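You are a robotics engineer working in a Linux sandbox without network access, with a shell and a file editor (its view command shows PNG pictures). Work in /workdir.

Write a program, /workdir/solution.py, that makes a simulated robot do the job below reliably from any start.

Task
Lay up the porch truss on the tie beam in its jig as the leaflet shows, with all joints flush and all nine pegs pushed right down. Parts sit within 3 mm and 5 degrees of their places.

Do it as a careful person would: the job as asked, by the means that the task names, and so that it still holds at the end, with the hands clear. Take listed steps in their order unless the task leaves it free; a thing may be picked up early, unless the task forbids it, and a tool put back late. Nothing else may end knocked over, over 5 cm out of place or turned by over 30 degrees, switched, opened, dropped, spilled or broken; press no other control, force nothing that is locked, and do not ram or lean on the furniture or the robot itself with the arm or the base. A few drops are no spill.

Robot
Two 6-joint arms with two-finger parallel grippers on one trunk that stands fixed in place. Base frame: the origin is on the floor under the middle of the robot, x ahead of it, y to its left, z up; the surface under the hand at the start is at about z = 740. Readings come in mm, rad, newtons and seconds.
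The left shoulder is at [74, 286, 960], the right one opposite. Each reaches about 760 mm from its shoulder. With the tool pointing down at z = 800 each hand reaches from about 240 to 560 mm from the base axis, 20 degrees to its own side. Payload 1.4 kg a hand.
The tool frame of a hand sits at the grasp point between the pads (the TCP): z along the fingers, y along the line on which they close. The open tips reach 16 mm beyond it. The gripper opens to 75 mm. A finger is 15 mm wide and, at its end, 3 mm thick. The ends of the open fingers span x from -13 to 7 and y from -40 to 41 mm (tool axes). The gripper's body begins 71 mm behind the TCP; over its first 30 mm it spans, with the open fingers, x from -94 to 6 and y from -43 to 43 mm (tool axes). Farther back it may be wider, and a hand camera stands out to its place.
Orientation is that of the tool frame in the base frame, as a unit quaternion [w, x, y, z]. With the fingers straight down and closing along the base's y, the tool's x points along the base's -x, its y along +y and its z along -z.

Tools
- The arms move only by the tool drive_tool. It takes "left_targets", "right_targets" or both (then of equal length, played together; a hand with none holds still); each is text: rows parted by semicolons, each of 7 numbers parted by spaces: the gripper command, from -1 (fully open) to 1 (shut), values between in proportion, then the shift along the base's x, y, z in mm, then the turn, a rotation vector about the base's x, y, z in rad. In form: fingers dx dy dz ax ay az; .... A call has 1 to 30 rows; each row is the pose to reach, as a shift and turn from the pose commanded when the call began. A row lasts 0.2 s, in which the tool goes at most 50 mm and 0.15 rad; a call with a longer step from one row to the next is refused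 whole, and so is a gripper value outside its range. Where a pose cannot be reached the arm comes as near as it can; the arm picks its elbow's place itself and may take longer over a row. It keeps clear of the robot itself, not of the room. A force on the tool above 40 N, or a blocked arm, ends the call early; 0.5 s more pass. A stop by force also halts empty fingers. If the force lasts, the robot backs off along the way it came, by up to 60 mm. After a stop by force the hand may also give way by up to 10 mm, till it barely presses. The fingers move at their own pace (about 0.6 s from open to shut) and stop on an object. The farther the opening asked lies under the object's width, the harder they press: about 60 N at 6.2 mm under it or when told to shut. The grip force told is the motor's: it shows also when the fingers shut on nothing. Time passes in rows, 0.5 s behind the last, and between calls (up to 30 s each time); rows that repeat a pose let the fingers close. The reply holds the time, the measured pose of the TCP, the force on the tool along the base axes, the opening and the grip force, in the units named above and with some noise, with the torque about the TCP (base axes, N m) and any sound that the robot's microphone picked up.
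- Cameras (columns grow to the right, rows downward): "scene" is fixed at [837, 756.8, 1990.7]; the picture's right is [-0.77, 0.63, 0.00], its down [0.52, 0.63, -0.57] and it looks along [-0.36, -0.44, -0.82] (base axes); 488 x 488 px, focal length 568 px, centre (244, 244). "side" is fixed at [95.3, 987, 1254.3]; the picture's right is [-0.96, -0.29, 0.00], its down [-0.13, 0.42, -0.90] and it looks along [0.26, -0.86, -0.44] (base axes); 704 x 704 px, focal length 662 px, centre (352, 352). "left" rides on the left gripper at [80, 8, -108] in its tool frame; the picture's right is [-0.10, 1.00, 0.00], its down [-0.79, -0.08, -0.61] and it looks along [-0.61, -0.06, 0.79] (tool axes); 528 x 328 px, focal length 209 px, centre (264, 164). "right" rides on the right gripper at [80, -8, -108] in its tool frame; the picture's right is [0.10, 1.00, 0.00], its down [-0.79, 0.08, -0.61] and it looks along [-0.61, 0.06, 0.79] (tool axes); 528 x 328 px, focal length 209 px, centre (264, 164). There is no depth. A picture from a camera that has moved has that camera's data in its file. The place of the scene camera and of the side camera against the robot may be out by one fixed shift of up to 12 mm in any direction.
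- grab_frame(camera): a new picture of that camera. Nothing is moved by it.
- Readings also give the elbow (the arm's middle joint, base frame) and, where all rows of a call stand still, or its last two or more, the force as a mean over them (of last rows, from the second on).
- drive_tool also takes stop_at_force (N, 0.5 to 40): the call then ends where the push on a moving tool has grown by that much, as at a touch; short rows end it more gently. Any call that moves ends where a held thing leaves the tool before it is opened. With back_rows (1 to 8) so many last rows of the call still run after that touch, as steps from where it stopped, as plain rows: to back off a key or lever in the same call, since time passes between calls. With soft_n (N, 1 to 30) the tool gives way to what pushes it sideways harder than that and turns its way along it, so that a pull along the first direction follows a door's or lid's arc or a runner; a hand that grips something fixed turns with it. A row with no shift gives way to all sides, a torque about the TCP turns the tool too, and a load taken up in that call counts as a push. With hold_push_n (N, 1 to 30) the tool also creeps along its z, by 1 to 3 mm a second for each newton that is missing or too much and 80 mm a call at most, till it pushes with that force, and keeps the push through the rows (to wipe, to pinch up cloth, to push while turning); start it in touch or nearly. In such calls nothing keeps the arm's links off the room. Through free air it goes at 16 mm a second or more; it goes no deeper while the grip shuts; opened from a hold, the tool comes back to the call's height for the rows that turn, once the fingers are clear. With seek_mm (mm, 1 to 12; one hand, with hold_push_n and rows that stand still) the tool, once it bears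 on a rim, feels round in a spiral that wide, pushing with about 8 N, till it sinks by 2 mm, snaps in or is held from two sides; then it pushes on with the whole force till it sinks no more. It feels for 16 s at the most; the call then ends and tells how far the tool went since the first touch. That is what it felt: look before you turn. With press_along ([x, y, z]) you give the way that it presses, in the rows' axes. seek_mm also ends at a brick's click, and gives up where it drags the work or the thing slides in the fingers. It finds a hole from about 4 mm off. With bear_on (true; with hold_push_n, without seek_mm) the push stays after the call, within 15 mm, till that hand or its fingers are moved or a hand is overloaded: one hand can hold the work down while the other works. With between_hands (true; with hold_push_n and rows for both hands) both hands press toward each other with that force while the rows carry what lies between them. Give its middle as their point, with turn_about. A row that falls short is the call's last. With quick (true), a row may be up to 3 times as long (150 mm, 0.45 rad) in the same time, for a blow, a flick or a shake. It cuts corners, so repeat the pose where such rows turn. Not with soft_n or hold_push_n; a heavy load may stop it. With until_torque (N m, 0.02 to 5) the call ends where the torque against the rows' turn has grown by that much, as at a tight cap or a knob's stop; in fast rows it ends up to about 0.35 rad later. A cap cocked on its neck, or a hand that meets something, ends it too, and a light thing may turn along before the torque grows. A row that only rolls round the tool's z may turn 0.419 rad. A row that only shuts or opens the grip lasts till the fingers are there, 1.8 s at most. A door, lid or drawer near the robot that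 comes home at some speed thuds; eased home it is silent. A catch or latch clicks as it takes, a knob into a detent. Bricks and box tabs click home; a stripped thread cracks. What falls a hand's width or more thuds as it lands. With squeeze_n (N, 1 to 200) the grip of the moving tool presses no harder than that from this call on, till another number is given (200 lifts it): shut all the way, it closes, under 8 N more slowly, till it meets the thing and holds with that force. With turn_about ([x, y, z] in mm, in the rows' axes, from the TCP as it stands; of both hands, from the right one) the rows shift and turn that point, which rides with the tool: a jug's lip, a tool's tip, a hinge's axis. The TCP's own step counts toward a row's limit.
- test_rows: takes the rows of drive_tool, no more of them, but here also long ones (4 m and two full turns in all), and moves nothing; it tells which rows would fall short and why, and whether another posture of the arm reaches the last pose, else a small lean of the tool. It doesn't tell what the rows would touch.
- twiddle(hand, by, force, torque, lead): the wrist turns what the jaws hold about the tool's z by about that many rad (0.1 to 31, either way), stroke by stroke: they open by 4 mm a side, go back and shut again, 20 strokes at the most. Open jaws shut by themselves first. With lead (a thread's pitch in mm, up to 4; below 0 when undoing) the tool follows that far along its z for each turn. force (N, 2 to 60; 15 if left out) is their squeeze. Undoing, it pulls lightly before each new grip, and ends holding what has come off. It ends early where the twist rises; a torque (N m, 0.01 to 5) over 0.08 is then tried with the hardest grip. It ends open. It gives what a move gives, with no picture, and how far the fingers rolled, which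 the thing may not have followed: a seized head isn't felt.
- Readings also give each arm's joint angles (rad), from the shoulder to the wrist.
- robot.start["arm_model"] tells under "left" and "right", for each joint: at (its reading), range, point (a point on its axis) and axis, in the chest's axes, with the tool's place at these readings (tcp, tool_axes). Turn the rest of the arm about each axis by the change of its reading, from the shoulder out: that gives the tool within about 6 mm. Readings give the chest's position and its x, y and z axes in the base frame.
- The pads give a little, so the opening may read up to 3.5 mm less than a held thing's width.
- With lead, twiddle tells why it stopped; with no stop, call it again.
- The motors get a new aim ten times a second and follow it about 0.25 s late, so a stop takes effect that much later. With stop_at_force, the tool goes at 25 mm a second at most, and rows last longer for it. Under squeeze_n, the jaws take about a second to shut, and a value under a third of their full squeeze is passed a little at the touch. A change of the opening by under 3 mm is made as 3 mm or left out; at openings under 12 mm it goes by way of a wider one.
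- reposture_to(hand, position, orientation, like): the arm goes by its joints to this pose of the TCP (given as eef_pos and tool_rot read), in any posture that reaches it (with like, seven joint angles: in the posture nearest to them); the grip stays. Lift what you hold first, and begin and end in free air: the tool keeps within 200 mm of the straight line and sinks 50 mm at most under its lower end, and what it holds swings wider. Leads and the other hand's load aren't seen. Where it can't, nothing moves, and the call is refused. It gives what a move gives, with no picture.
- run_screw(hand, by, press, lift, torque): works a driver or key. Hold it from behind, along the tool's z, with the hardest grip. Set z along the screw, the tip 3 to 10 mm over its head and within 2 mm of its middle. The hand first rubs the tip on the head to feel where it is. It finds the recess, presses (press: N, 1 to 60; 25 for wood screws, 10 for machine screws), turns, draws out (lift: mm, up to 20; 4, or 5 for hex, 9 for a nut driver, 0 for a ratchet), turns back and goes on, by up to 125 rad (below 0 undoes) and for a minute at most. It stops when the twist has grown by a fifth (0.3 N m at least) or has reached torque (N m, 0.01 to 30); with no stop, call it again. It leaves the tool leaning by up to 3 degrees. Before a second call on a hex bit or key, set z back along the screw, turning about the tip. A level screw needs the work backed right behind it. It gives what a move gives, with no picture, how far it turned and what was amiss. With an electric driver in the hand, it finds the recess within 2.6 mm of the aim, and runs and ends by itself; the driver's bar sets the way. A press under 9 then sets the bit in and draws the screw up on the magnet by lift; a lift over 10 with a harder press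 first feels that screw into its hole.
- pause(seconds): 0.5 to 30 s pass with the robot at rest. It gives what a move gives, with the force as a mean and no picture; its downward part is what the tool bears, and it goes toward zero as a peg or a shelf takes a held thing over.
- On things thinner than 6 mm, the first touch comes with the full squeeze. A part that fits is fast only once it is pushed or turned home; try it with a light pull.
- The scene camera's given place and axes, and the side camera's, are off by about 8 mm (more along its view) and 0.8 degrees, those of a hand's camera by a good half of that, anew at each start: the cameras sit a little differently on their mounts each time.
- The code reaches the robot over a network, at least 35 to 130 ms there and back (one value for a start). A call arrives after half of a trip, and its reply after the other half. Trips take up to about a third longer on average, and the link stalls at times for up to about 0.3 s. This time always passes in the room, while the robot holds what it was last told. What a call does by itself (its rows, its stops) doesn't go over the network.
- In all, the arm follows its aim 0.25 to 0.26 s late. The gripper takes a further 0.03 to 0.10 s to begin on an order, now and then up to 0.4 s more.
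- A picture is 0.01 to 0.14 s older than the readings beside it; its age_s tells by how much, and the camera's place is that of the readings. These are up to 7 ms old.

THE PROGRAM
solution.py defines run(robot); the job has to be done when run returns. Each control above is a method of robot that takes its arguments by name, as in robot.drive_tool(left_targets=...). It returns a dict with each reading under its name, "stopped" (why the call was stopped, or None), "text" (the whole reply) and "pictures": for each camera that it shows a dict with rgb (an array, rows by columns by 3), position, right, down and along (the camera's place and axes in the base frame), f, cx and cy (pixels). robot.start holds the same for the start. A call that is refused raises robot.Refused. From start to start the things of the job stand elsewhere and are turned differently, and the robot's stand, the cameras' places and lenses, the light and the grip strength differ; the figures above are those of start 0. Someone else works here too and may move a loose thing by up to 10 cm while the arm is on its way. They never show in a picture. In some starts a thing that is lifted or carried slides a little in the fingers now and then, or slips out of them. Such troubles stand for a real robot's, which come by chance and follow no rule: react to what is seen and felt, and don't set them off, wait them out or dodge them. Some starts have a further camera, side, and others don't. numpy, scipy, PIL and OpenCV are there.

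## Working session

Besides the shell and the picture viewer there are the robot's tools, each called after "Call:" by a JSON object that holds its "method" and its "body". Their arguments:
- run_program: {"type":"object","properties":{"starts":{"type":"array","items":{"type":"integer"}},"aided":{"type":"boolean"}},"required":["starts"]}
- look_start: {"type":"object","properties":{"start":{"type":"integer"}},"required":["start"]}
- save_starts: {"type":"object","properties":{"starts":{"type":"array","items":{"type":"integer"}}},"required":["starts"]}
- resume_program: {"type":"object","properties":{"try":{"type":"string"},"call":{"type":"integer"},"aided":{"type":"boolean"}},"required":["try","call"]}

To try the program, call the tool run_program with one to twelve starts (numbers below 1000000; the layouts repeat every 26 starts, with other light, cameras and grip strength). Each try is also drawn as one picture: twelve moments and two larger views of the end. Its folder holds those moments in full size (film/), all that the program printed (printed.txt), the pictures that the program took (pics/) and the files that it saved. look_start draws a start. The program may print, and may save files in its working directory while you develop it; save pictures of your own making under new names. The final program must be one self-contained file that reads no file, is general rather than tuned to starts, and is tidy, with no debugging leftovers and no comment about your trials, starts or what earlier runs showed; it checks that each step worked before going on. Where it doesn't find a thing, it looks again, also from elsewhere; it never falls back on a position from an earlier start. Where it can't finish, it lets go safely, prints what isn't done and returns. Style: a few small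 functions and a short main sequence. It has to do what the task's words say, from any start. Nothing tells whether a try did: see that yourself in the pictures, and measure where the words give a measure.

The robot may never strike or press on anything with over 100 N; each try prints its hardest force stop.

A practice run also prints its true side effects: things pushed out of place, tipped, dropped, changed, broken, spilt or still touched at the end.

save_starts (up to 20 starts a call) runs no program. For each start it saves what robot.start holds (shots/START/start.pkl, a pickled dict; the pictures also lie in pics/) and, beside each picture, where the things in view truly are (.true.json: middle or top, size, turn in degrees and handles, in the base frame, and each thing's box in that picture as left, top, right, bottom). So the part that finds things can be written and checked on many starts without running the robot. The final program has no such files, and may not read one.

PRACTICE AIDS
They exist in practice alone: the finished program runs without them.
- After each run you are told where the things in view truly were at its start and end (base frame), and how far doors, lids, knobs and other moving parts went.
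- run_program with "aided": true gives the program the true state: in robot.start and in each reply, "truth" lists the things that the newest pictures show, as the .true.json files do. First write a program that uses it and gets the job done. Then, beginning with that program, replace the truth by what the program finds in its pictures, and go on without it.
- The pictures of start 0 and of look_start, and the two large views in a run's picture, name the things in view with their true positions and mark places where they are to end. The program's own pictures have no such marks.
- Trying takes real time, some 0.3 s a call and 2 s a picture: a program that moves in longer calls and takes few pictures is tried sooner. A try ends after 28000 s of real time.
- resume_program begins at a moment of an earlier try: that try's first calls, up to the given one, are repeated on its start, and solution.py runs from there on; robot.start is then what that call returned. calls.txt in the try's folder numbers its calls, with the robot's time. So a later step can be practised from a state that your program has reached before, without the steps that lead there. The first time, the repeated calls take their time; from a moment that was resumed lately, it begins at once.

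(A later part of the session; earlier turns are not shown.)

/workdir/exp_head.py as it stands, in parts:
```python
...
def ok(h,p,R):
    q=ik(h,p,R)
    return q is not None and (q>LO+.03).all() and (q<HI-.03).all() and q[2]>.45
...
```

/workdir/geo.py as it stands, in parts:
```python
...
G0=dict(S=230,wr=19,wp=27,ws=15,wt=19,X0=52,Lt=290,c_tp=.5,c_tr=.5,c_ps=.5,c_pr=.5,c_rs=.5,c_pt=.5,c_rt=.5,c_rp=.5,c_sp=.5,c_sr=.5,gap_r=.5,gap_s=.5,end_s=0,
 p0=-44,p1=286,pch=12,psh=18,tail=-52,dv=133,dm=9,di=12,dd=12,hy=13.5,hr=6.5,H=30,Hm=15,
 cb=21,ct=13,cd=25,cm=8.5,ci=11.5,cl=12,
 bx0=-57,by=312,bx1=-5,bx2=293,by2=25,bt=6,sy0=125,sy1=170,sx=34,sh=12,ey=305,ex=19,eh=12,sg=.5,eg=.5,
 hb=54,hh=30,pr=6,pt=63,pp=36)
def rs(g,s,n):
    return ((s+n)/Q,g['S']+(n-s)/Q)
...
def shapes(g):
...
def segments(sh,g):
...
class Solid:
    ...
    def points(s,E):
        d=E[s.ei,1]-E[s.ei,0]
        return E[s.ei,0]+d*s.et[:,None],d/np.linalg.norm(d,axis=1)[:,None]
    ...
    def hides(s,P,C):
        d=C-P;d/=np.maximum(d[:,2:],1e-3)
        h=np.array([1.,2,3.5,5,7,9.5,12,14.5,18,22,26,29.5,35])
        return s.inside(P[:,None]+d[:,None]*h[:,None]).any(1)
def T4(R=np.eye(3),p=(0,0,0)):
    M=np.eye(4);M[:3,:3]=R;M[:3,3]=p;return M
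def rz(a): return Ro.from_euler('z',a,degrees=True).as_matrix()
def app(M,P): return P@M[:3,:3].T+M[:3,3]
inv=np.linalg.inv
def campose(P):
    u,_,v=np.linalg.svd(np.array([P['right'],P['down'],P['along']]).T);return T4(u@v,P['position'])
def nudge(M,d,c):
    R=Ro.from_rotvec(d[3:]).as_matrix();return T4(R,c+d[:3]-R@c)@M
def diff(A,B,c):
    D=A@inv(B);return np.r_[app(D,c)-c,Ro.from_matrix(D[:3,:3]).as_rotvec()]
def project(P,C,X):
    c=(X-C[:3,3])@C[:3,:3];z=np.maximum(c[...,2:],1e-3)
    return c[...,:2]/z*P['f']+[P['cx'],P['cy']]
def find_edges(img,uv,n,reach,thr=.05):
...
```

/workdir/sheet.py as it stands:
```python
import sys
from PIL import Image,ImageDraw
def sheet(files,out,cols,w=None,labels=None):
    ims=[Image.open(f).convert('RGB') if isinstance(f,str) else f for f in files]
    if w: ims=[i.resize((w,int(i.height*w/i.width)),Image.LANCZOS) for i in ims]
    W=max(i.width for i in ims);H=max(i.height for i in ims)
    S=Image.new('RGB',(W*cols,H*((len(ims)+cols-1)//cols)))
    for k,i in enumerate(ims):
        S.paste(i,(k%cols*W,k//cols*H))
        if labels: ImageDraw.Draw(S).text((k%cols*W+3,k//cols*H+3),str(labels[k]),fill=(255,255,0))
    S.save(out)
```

View /workdir/v/a.png

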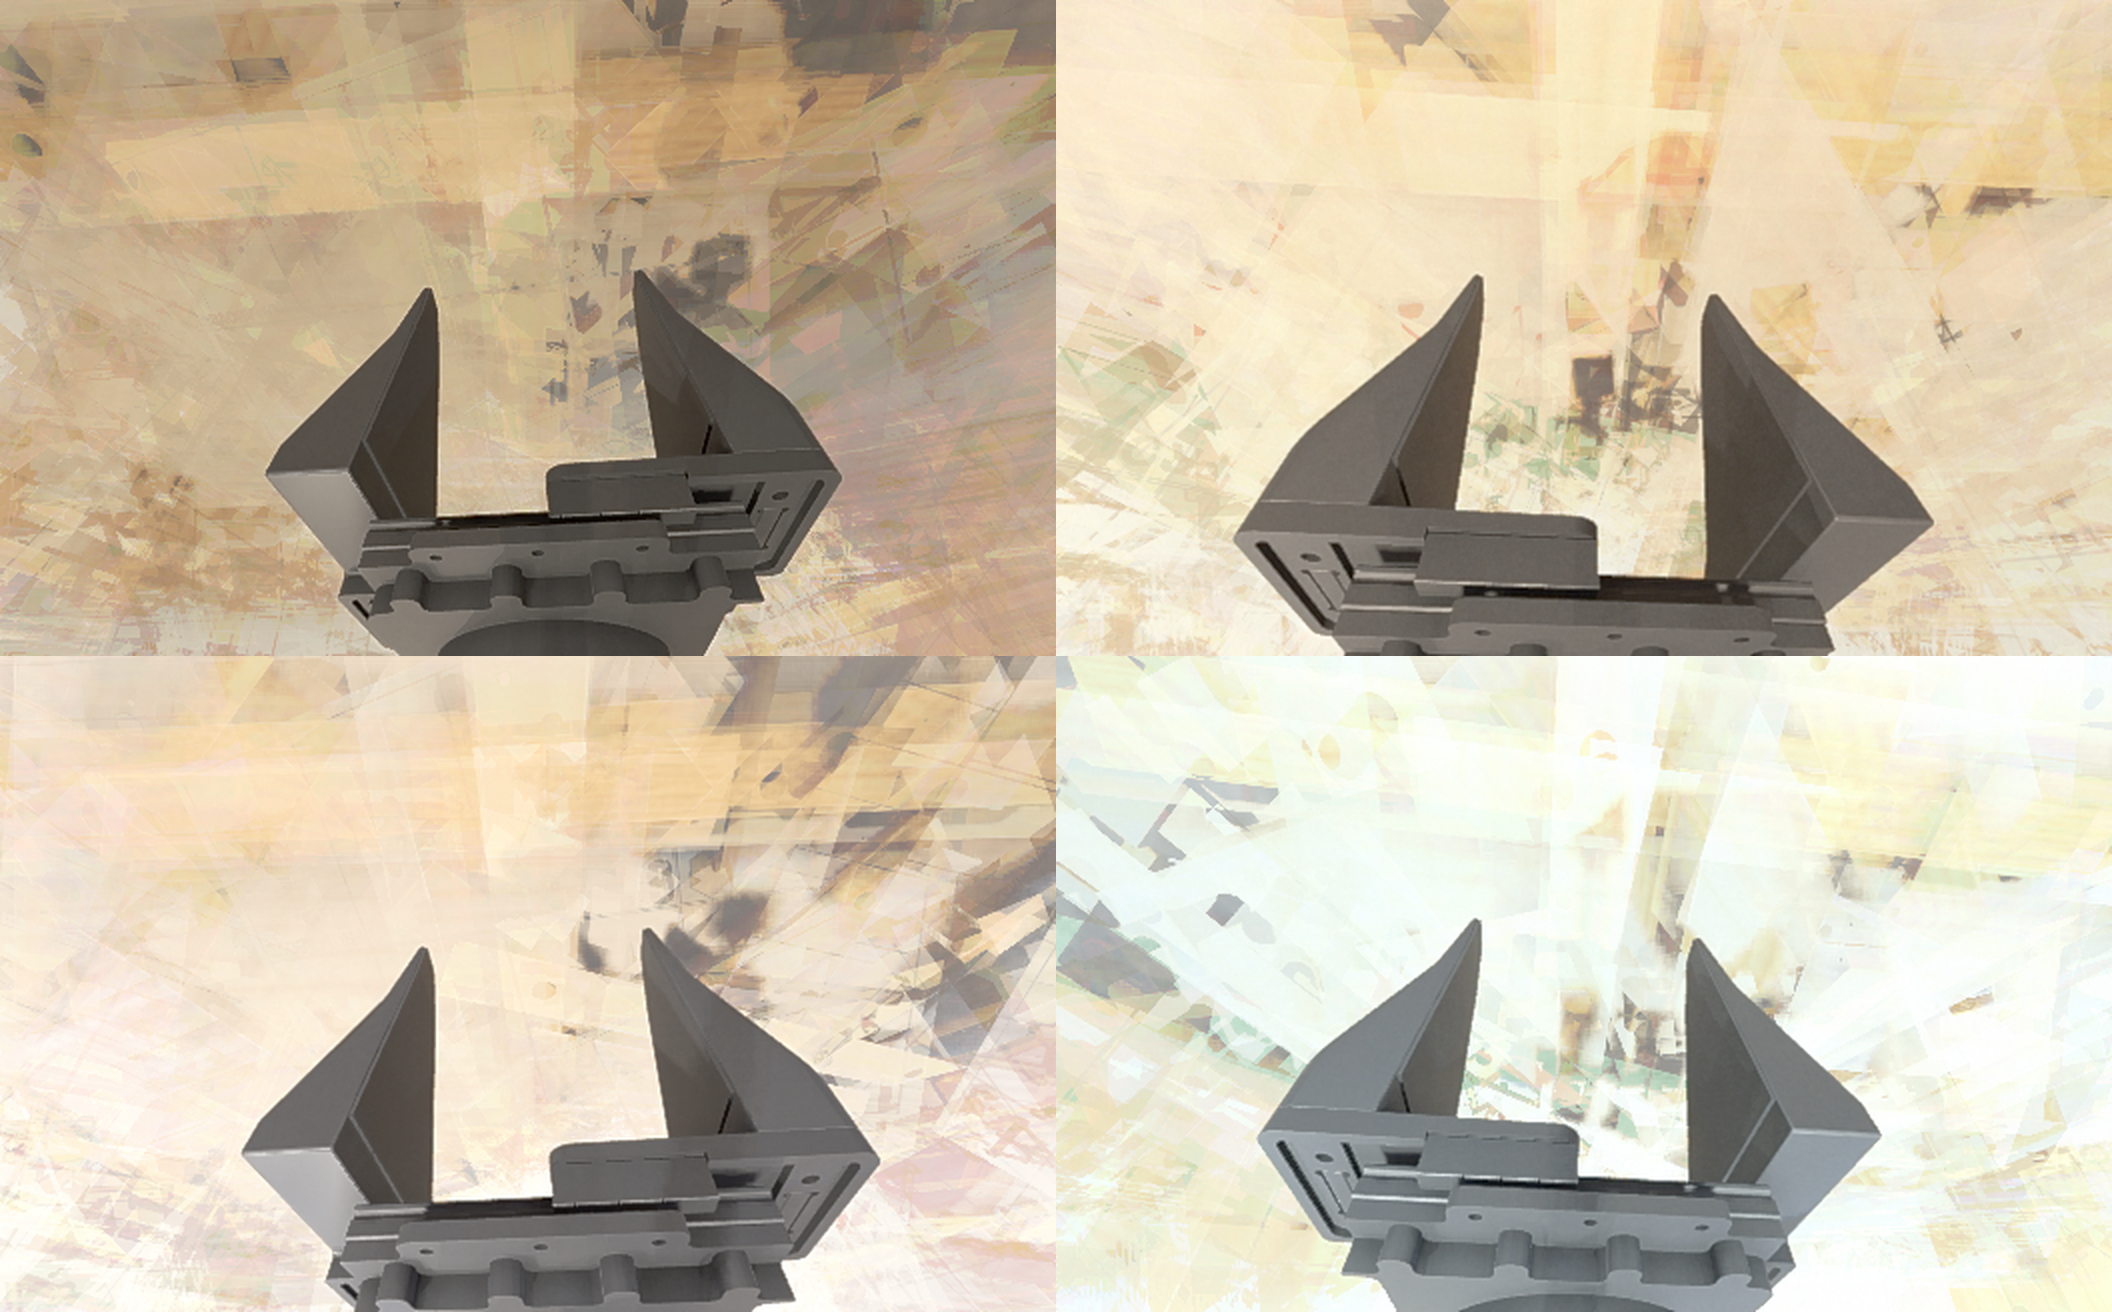

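```bash
cd /workdir; cat > ba.py <<'E'
"""dev: bundle adjustment of cameras, things and shape"""
from geo import *
import pickle, scipy.sparse as sp
from PIL import Image
from sheet import sheet
np.set_printoptions(precision=2,suppress=True,linewidth=200)
def frame(kind,g):
    "pose of the truth frame in the part's own coordinates"
    m=-1 if kind.endswith('R') else 1
    if kind=='post': return T4(p=((g['p0']+g['p1'])/2,0,15))
    if kind.startswith('raf'):
        x,y=rs(g,(g['tail']+(2*g['S']+g['wr']*Q-2*g['gap_r'])/Q)/2,0);return T4(rz(135*m),(x,y*m,15))
    if kind.startswith('str'):
        t=(-g['ws']+g['gap_s']*Q+(g['S']-g['X0'])/Q+g['wr']+g['end_s'])/2;return T4(rz(45*m),(g['X0']+t/Q,m*t/Q,15))
    if kind=='cleat': return T4(p=(0,(g['cd']-g['cl'])/2,15))
def world(truth,jig,g,flip=False):
    W={'jig':('jig',T4(p=(*jig,740+g['bt'])))}
    sel=lambda n:[t for t in truth if n in t['name']]
    P=lambda t,k:T4(rz(t['yaw']),t['centre'])@inv(frame(k,g))
    W['post']=('post',P(sel('post')[0],'post'))
    for t,k in zip(sel('rafter'),['rafterL','rafterR']): W[k]=(k,P(t,k))
    for t,k in zip(sel('strut'),['strutL','strutR'][::-1 if flip else 1]): W[k]=(k,P(t,k))
    for i,t in enumerate(sel('cleat')): W['cleat%d'%i]=('cleat',P(t,'cleat'))
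    pg=sel('peg');c=np.mean([t['centre'] for t in pg],0)
    W['block']=('block',T4(rz(pg[0]['yaw']),(c[0],c[1],740)))
    return W
def gmask(L,h):
    a=np.array([e['pic']['rgb'] for e in L if e['hand']==h]).astype('f').max(3)
    m=np.percentile(a,80,axis=0);d=(m<np.median(m[:100])*.55).astype('u1');d[:128]=0
    d=cv2.morphologyEx(d,cv2.MORPH_OPEN,np.ones((3,3),'u1'))
    n,lab=cv2.connectedComponents(d);d=(lab==lab[300,264]).astype('u1')
    d=cv2.morphologyEx(d,cv2.MORPH_CLOSE,np.ones((15,15),'u1'));d[265:,110:440]=1
    return cv2.dilate(d,np.ones((9,9),'u1'))>0
def visible(v,W,S,names=None):
    out={}
    C=v['C'];P=v['pic'];h,w=P['rgb'].shape[:2]
    for n,(k,M) in W.items():
        if names and n not in names: continue
        X=app(M,S[k].P);uv=project(P,C,X);z=(X-C[:3,3])@C[:3,2]
        i=np.where((z>30)&(uv[:,0]>3)&(uv[:,0]<w-3)&(uv[:,1]>3)&(uv[:,1]<h-3)&(z<v.get('far',450)))[0]
        if v.get('mask') is not None: i=i[~v['mask'][uv[i,1].astype(int),uv[i,0].astype(int)]]
        for n2,(k2,M2) in W.items():
            if len(i): Mi=inv(M2);i=i[~S[k2].hides(app(Mi,X[i]),app(Mi,C[:3,3]))]
        if len(i)>3: out[n]=i
    return out
def observe(v,W,S,reach,vis):
    O=[];C=v['C'];P=v['pic']
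    if 'img' not in v: v['img']=cv2.GaussianBlur(P['rgb'].astype('f'),(0,0),.6)
    for n,i in vis.items():
        k,M=W[n];X=app(M,S[k].P[i]);uv=project(P,C,X);t=project(P,C,X+S[k].T[i]@M[:3,:3].T)-uv
        l=np.linalg.norm(t,axis=1);nr=t[:,::-1]*[1,-1]/l[:,None]
        d,val=find_edges(v['img'],uv,nr,reach)
        O.append((n,i,X,uv,nr,d,val*np.minimum(1,l*2.5/3)*np.where(S[k].hole[i],2,1)))
    return O
def jac(P,C,X,nr):
    c=(X-C[:3,3])@C[:3,:3]
    return (P['f']/c[:,2:]*np.c_[nr,-(nr*c[:,:2]).sum(1)/c[:,2]])@C[:3,:3].T
def tukey(r,s): return np.maximum(0,1-(r/s)**2)**2
def fitcam(v,W,S,reaches=(24,16,12,8,6,4,3,2),sig=(6,6,6,.05,.05,.05),names=None):
    C0=v['C'].copy();sig=np.array(sig)
    for r in reaches:
        O=observe(v,W,S,r,visible(v,W,S,names))
        if not O: return 0
        X,uv,nr,d,val=[np.concatenate([o[k] for o in O]) for k in range(2,7)]
        c=v['C'][:3,3];g=jac(v['pic'],v['C'],X,nr);J=-np.c_[g,np.cross(X-c,g)];x=np.zeros(6);e=diff(v['C'],C0,C0[:3,3])
        for s in(1.3,1,.7,.5,.5):
            w=val*tukey(d-J@x,max(1.2,r*s))/(r*r)
            x=np.linalg.solve(J.T@(J*w[:,None])+np.diag(sig**-2.),J.T@(w*d)-e/sig**2)
        v['C']=nudge(v['C'],x,c)
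    return np.mean((val>0)&(abs(d-J@x)<1))
def draw(v,W,S,z=2,reach=2):
    im=cv2.resize((255*(v['pic']['rgb']/255)**.65).astype('u1'),None,fx=z,fy=z,interpolation=cv2.INTER_CUBIC)
    for n,i,X,uv,nr,d,val in observe(v,W,S,reach,visible(v,W,S)):
        for p,dd,vv in zip(uv,d,val):
            cv2.circle(im,tuple(((p*z-.5)*16).astype(int)),14,(0,200,0) if vv>0 and abs(dd)<.8 else (255,0,255),-1,cv2.LINE_AA,4)
    return Image.fromarray(im)
def bundle(sets,g,free,reach,fixed=('jig',),verbose=True):
    "sets: list of (views,W)"
    sh=shapes(g);S={k:Solid(s,g) for k,s in sh.items()};dP={k:[] for k in S}
    for f in free:
        g2=dict(g);g2[f]+=.01;s2=shapes(g2)
        for k in S: dP[k].append((S[k].points(segments(s2[k],g2))[0]-S[k].P)/.01)
    dP={k:np.array(v).reshape(len(free),-1,3) if free else np.zeros((0,len(S[k].P),3)) for k,v in dP.items()}
    col={};n=len(free)
    for a,(V,W) in enumerate(sets):
        for i in range(len(V)): col[a,i]=n;n+=6
        for k in W: col[a,k]=n;n+=3
    Js=[];D=[];Wt=[];pr=np.full(n,1e-3);pr[:len(free)]=.3
    for a,(V,W) in enumerate(sets):
        for k in fixed: pr[col[a,k]:col[a,k]+3]=[1e6,1e6,1e10]
        for i,v in enumerate(V):
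            pr[col[a,i]:col[a,i]+6]=[.1]*3+[1e3]*3
            for nm,ix,X,uv,nr,d,val in observe(v,W,S,reach,visible(v,W,S)):
                k,M=W[nm];gr=jac(v['pic'],v['C'],X,nr)
                Js_=np.einsum('fnk,nk->nf',dP[k][:,ix],gr@M[:3,:3])
                if 'bt' in free and nm=='jig': Js_[:,free.index('bt')]+=gr[:,2]
                B=np.c_[Js_,-gr,-np.cross(X-v['C'][:3,3],gr),gr[:,:2],np.cross(X-app(M,S[k].c),gr)[:,2]]
                cols=np.r_[np.arange(len(free)),col[a,i]+np.arange(6),col[a,nm]+np.arange(3)]
                rr,cc=np.nonzero(abs(B)>1e-7)
                Js.append(sp.csr_matrix((B[rr,cc],(rr,cols[cc])),shape=(len(d),n)));D.append(d);Wt.append(val)
    J=sp.vstack(Js).tocsr();d=np.concatenate(D);val=np.concatenate(Wt);x=np.zeros(n)
    for s in(1.2,1,.7,.5,.5):
        w=val*tukey(d-J@x,max(1.,reach*s));H=(J.T@sp.diags(w)@J).toarray()+np.diag(pr)
        x=np.linalg.solve(H,J.T@(w*d))
    res=d-J@x;ok=(val>0)&(abs(res)<1)
    if verbose: print('reach',reach,'inl',ok.mean().round(3),'rms',res[ok].std().round(3))
    for f,dx in zip(free,x): g[f]+=dx
    for a,(V,W) in enumerate(sets):
        for i,v in enumerate(V): v['C']=nudge(v['C'],x[col[a,i]:col[a,i]+6],v['C'][:3,3])
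        for nm,(k,M) in W.items():
            u=x[col[a,nm]:col[a,nm]+3];M=nudge(M,np.r_[u[:2],0,0,0,u[2]],app(M,S[k].c))
            if nm=='jig': M[2,3]=740+g['bt']
            W[nm]=(k,M)
    return S
E
cat > t1.py <<'E'
from ba import *
g=dict(G0);S={k:Solid(s,g) for k,s in shapes(g).items()}
sets=[]
for run,s,jig in [('005_start1',1,(280,-60)),('005_start10',10,(330,-10))]:
    L=pickle.load(open(f'runs/{run}/log.pkl','rb'))
    import json
    truth=json.load(open(f'shots/{s}/pics/000_scene.true.json'))['things'];assert len(truth)==16
    W=world(truth,jig,g)
    M={h:gmask(L,h) for h in('left','right')}
    V=[]
    for e in L:
        if e['tag']=='leaf': continue
        best=None
        for yaw in(-3,0,3):
            C0=campose(e['pic']);R=e['cmd'][1];ax=np.array(e['read'][e['hand']+'_eef_pos'])-43*R[:,0]
            v=dict(e,C=nudge(C0,np.r_[0,0,0,R[:,2]*np.radians(yaw)],ax),C0=C0,mask=M[e['hand']])
            v['q']=fitcam(v,W,S)
            if best is None or v['q']>best['q']: best=v
        v=best;V.append(v);d=diff(v['C'],C0,C0[:3,3]);print(len(V)-1,e['tag'],e['hand'][0],'%.2f'%v['q'],d[:3]@R,np.degrees(d[3:])@R)
    sets.append((V,W))
pickle.dump(sets,open('sets.pkl','wb'))
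V,W=sets[0]
sheet([draw(V[i],W,S) for i in(5,20,27,35)],'v/a.png',2)
E
time python3 t1.py | head -56
```

```text
0 tie l 0.46 [ 7.56 -3.27 -2.06] [-0.36 -0.6  -2.43]
1 tie l 0.48 [  7.85 -12.56   4.6 ] [-2.69 -0.96 -3.24]
2 tie l 0.41 [  2.37 -14.56   1.77] [-2.53  1.82 -3.43]
3 tie l 0.51 [13.06 -6.19 -4.17] [-1.78 -2.13 -2.67]
4 tie l 0.53 [12.18 -6.85  0.14] [-1.05 -2.36 -2.69]
5 tie l 0.58 [15.43 -8.35 -0.46] [-1.52 -2.71 -2.92]
6 rl l 0.64 [-0.66 -6.23 -7.05] [-0.37  0.89 -2.58]
7 rl l 0.62 [  6.91  -7.88 -10.47] [-1.69  1.05 -2.91]
8 rl l 0.58 [  5.12 -10.59 -10.76] [-2.08  0.75 -2.49]
9 rl l 0.62 [ 3.77 -5.64 -7.66] [-0.24 -0.5  -2.91]
10 rl l 0.91 [ 7.74 -9.78 -5.84] [-0.84 -1.85 -2.64]
11 rl l 0.76 [  5.91  -9.05 -11.25] [-1.96  0.85 -2.94]
12 rl l 0.88 [ 8.66 -8.03 -7.79] [-0.59 -1.55 -2.7 ]
13 cleat l 0.59 [ 7.13 -2.1  -3.68] [ 0.74 -1.5  -2.69]
14 cleat l 0.66 [  8.84  -9.26 -12.78] [-1.65  1.56 -2.86]
15 cleat l 0.67 [  5.38 -11.86 -12.67] [-1.29  1.55 -3.29]
16 cleat l 0.75 [  3.73  -9.49 -11.32] [-1.21  0.79 -2.67]
17 cleat l 0.82 [  4.63  -8.69 -12.78] [-0.59  1.75 -3.11]
18 post l 0.92 [ 6.58 -8.37 -9.33] [-0.85 -0.31 -3.1 ]
19 post l 0.72 [  5.14 -10.04 -12.5 ] [ 0.05  1.24 -3.51]
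20 post l 0.95 [ 5.48 -5.23 -6.29] [-0.11 -0.29 -2.74]
21 post l 0.91 [ 6.38 -4.11 -8.94] [-0.25 -0.03 -3.25]
22 post l 0.81 [ 6.07 -8.79 -9.76] [-1.11  0.11 -3.35]
23 post l 0.91 [ 5.52 -5.7  -4.59] [-0.39 -0.14 -2.96]
24 post l 0.88 [ 6.94 -5.33 -7.67] [-0.43  0.33 -3.42]
25 post l 0.76 [ 5.7  -7.89 -9.22] [-0.34  0.52 -3.36]
26 strut r 0.73 [-4.45  0.53  6.82] [-1.49  0.03  2.69]
27 strut r 0.85 [-3.73  1.84  4.98] [-1.09  1.45  2.74]
28 strut r 0.85 [-2.21  0.98  4.51] [-0.66  1.88  2.84]
29 strut r 0.63 [-0.06  3.1   9.46] [-0.66 -1.07  3.4 ]
30 strut r 0.87 [-3.56  1.97  7.96] [-1.48 -0.5   2.72]
31 strut r 1.00 [-1.52  5.    6.99] [-0.84  0.78  2.61]
32 strut r 0.98 [-1.22  5.51  5.03] [-0.09  1.94  3.03]
33 strut r 0.76 [-2.27  3.08  9.32] [-0.31 -1.01  3.21]
34 rr r 0.80 [-6.58  1.9   3.92] [-0.62  1.29  3.15]
35 rr r 0.62 [ 2.4  -0.13  4.88] [-0.51  0.17  2.83]
36 rr r 0.55 [3.14 0.53 4.25] [-0.91  0.39  2.97]
37 rr r 0.85 [-4.27  2.17  4.64] [-0.24  1.8   2.71]
38 rr r 0.88 [-5.88  0.53  4.51] [-0.42  0.55  3.  ]
39 rr r 0.66 [-0.99 -4.49  6.42] [-1.25  0.72  3.02]
40 rr r 0.73 [ 0.86 -1.68  4.3 ] [-0.96  0.8   3.15]
41 rr r 0.91 [-4.58 -0.26  5.38] [-0.03  1.3   2.45]
42 rr r 0.83 [ 0.26 -4.37  5.47] [-0.94  1.14  3.15]
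43 rr r 0.87 [-2.45 -3.82  7.47] [-0.62  0.14  2.05]
44 tie r 0.50 [2.34 0.61 6.94] [-0.48 -0.05  2.85]
45 tie r 0.52 [-0.95  1.19  2.42] [-0.46  1.9   3.12]
46 tie r 0.40 [1.66 4.29 0.06] [-0.72  0.44  3.02]
47 tie r 0.51 [1.61 1.59 6.22] [-0.08  0.14  2.84]
48 tie r 0.44 [-0.37 -3.37  4.26] [0.12 0.62 2.96]
49 tie r 0.61 [ 1.82  4.12 16.77] [ 1.3  -0.58  3.48]
50 tie r 0.43 [ 0.97 16.9   7.92] [4.07 1.44 4.26]
51 tie r 0.51 [ 7.    2.44 11.17] [ 0.45 -1.13  3.06]
0 tie l 0.54 [11.52 -9.69  6.09] [-0.69 -3.16 -3.37]
1 tie l 0.49 [  3.26 -14.18   3.44] [-2.22 -1.42 -3.92]
2 tie l 0.60 [  0.31 -21.52  -5.69] [-2.68  0.46 -4.3 ]
3 tie l 0.58 [11.35 -3.88  3.94] [ 0.29 -2.51 -3.2 ]
real	0m49.538s
user	0m47.559s
sys	0m1.211s
```

View /workdir/v/a.png

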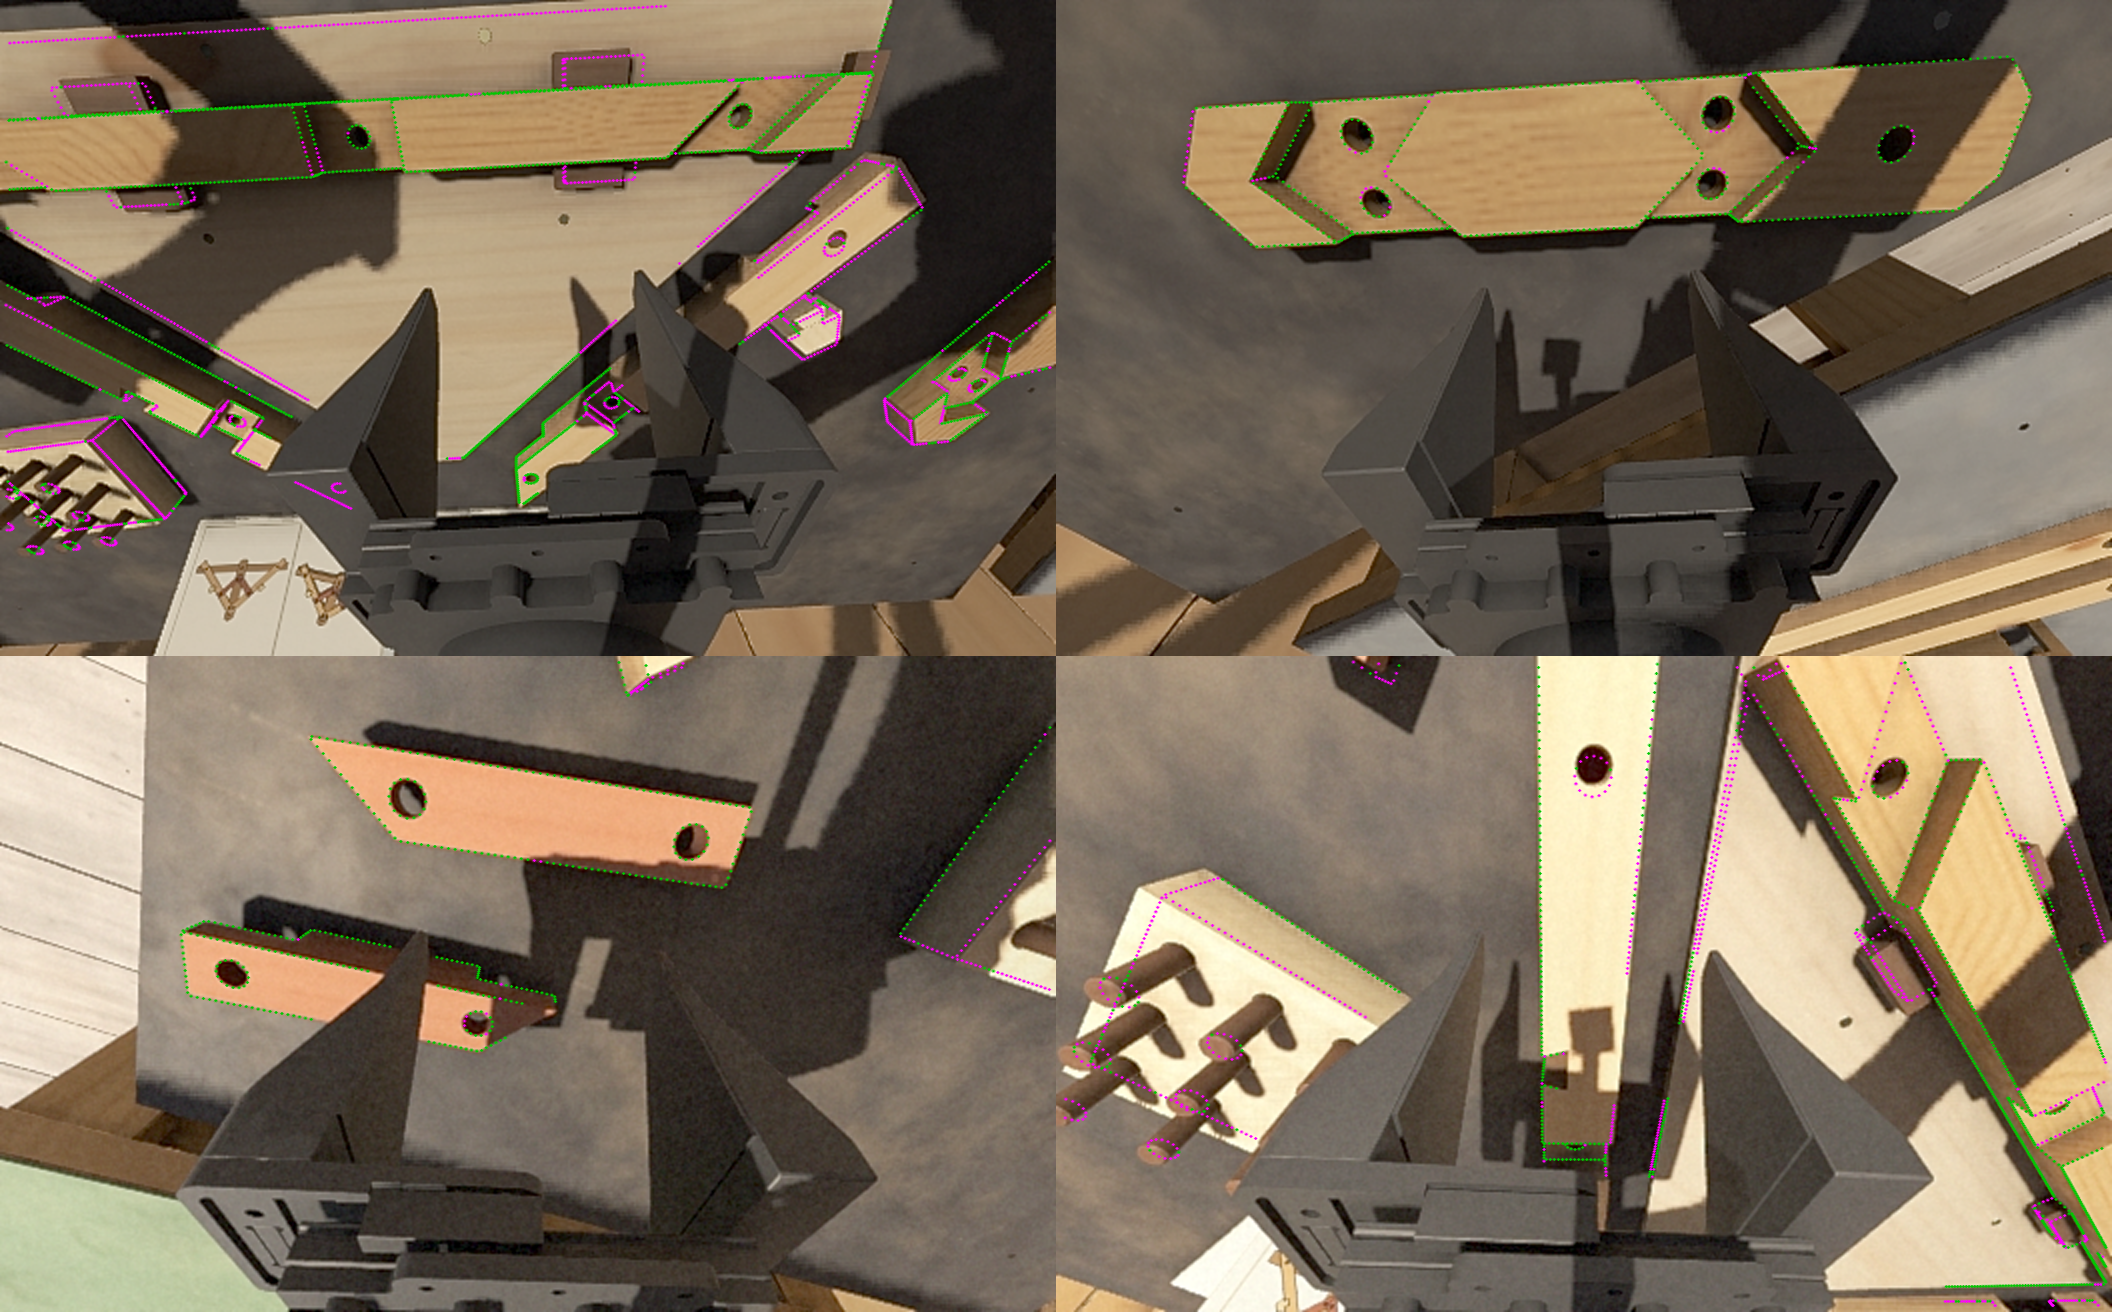

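```bash
cd /workdir; cat > t2.py <<'E'
from ba import *
g=dict(G0);g.update(bx0=-65,sy0=122,sy1=168,hb=58);sets=pickle.load(open('sets.pkl','rb'))
fx=('rafterR',)
for r in(8,6,5): S=bundle(sets,g,[],r,fx)
free=['bx0','by','bx1','bx2','by2','bt','sy0','sy1','sx','sh','ey','ex','eh','hb','hh']
for r in(8,6,5,4,3): S=bundle(sets,g,free,r,fx)
for V,W in sets:
    for v in V: v['q']=fitcam(v,W,S,(10,6,4,3,2))
free=[k for k in g if k not in('H','pp','Lt_')]
for r in(4,3,3,2,2,2,1.5,1.5): S=bundle(sets,g,free,r,fx)
print({k:round(float(v),2) for k,v in g.items()})
for V,W in sets:
    for n,(k,M) in W.items():
        F=M@frame(k,g) if frame(k,g) is not None else M
        print(n,F[:3,3],np.degrees(np.arctan2(F[1,0],F[0,0])).round(2))
    print(np.array([fitcam(v,W,S,(2,)) for v in V]))
pickle.dump((sets,g),open('sets2.pkl','wb'))
V,W=sets[0]
sheet([draw(V[i],W,S) for i in(5,13,51,35)],'v/a.png',2)
E
time python3 t2.py
```

```text
reach 8 inl 0.659 rms 0.441
reach 6 inl 0.709 rms 0.438
reach 5 inl 0.729 rms 0.428
reach 8 inl 0.807 rms 0.356
reach 6 inl 0.843 rms 0.333
reach 5 inl 0.861 rms 0.326
reach 4 inl 0.872 rms 0.322
reach 3 inl 0.878 rms 0.317
reach 4 inl 0.886 rms 0.279
reach 3 inl 0.894 rms 0.276
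reach 3 inl 0.895 rms 0.274
reach 2 inl 0.897 rms 0.275
reach 2 inl 0.898 rms 0.274
reach 2 inl 0.898 rms 0.275
reach 1.5 inl 0.899 rms 0.275
reach 1.5 inl 0.899 rms 0.275
{'S': 231.86, 'wr': 19.22, 'wp': 27.27, 'ws': 14.97, 'wt': 19.02, 'X0': 52.4, 'Lt': 294.21, 'c_tp': 0.46, 'c_tr': 0.54, 'c_ps': 0.51, 'c_pr': 0.33, 'c_rs': 0.56, 'c_pt': 0.47, 'c_rt': 0.55, 'c_rp': 0.26, 'c_sp': 0.61, 'c_sr': 0.52, 'gap_r': 0.34, 'gap_s': 0.59, 'end_s': -0.28, 'p0': -46.36, 'p1': 286.4, 'pch': 12.56, 'psh': 18.19, 'tail': -52.38, 'dv': 134.5, 'dm': 8.56, 'di': 12.6, 'dd': 12.57, 'hy': 14.12, 'hr': 6.38, 'H': 30.0, 'Hm': 14.98, 'cb': 21.01, 'ct': 13.08, 'cd': 24.53, 'cm': 7.7, 'ci': 11.89, 'cl': 12.52, 'bx0': -62.32, 'by': 314.27, 'bx1': 0.13, 'bx2': 290.24, 'by2': 24.14, 'bt': 8.8, 'sy0': 119.23, 'sy1': 163.01, 'sx': 37.61, 'sh': 11.8, 'ey': 309.94, 'ex': 18.62, 'eh': 8.87, 'sg': 0.73, 'eg': -0.75, 'hb': 56.56, 'hh': 32.17, 'pr': 5.95, 'pt': 62.45, 'pp': 36.0}
jig [284.44 -59.7  748.8 ] 0.01
post [416.8  469.18 755.  ] -30.32
rafterL [466.96 146.66 755.  ] 135.0
rafterR [ 466.96 -265.9   755.  ] -135.0
strutL [ 322.25 -474.56  755.  ] 15.02
strutR [ 287.75 -573.43  755.  ] -171.08
cleat0 [434.63 257.39 755.  ] -58.43
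cleat1 [566.81 241.01 755.  ] -121.71
block [ 565.35 -394.55  740.  ] -84.22
[0.91 0.4  0.48 0.95 0.89 0.92 0.95 0.9  0.88 0.95 0.96 0.89 0.94 0.96 0.94 0.89 0.91 0.92 0.97 0.79 0.98 0.95 0.96 0.96 0.94 0.91 0.88 0.98 0.96 0.89 0.93 1.   0.97 0.88 0.98 0.92 0.9  0.96 0.96
 0.96 0.93 0.95 0.96 0.94 0.9  0.92 0.94 0.92 0.92 0.54 0.45 0.95]
jig [334.45  -9.7  748.8 ] 0.01
post [448.37 501.12 755.  ] 14.61
rafterL [516.82 196.63 755.  ] 134.99
rafterR [ 516.96 -215.9   755.  ] -135.0
strutL [ 454.97 -529.83  755.  ] -116.15
strutR [ 603.19 -496.33  755.  ] -6.99
cleat0 [429.1  347.09 755.  ] -65.67
cleat1 [641.21 228.22 755.  ] -62.71
block [ 573.2  -336.26  740.  ] -112.79
[0.91 0.91 0.94 0.92 0.9  0.95 0.94 0.85 0.86 0.93 0.89 0.95 0.93 0.82 0.92 0.89 0.89 0.91 0.94 0.92 0.88 0.86 0.98 0.95 0.84 0.95 0.89 0.85 0.97 0.92 0.95 0.9  0.9  0.94 0.88 0.89 0.93 0.91]
real	0m47.682s
user	0m46.171s
sys	0m0.957s
```

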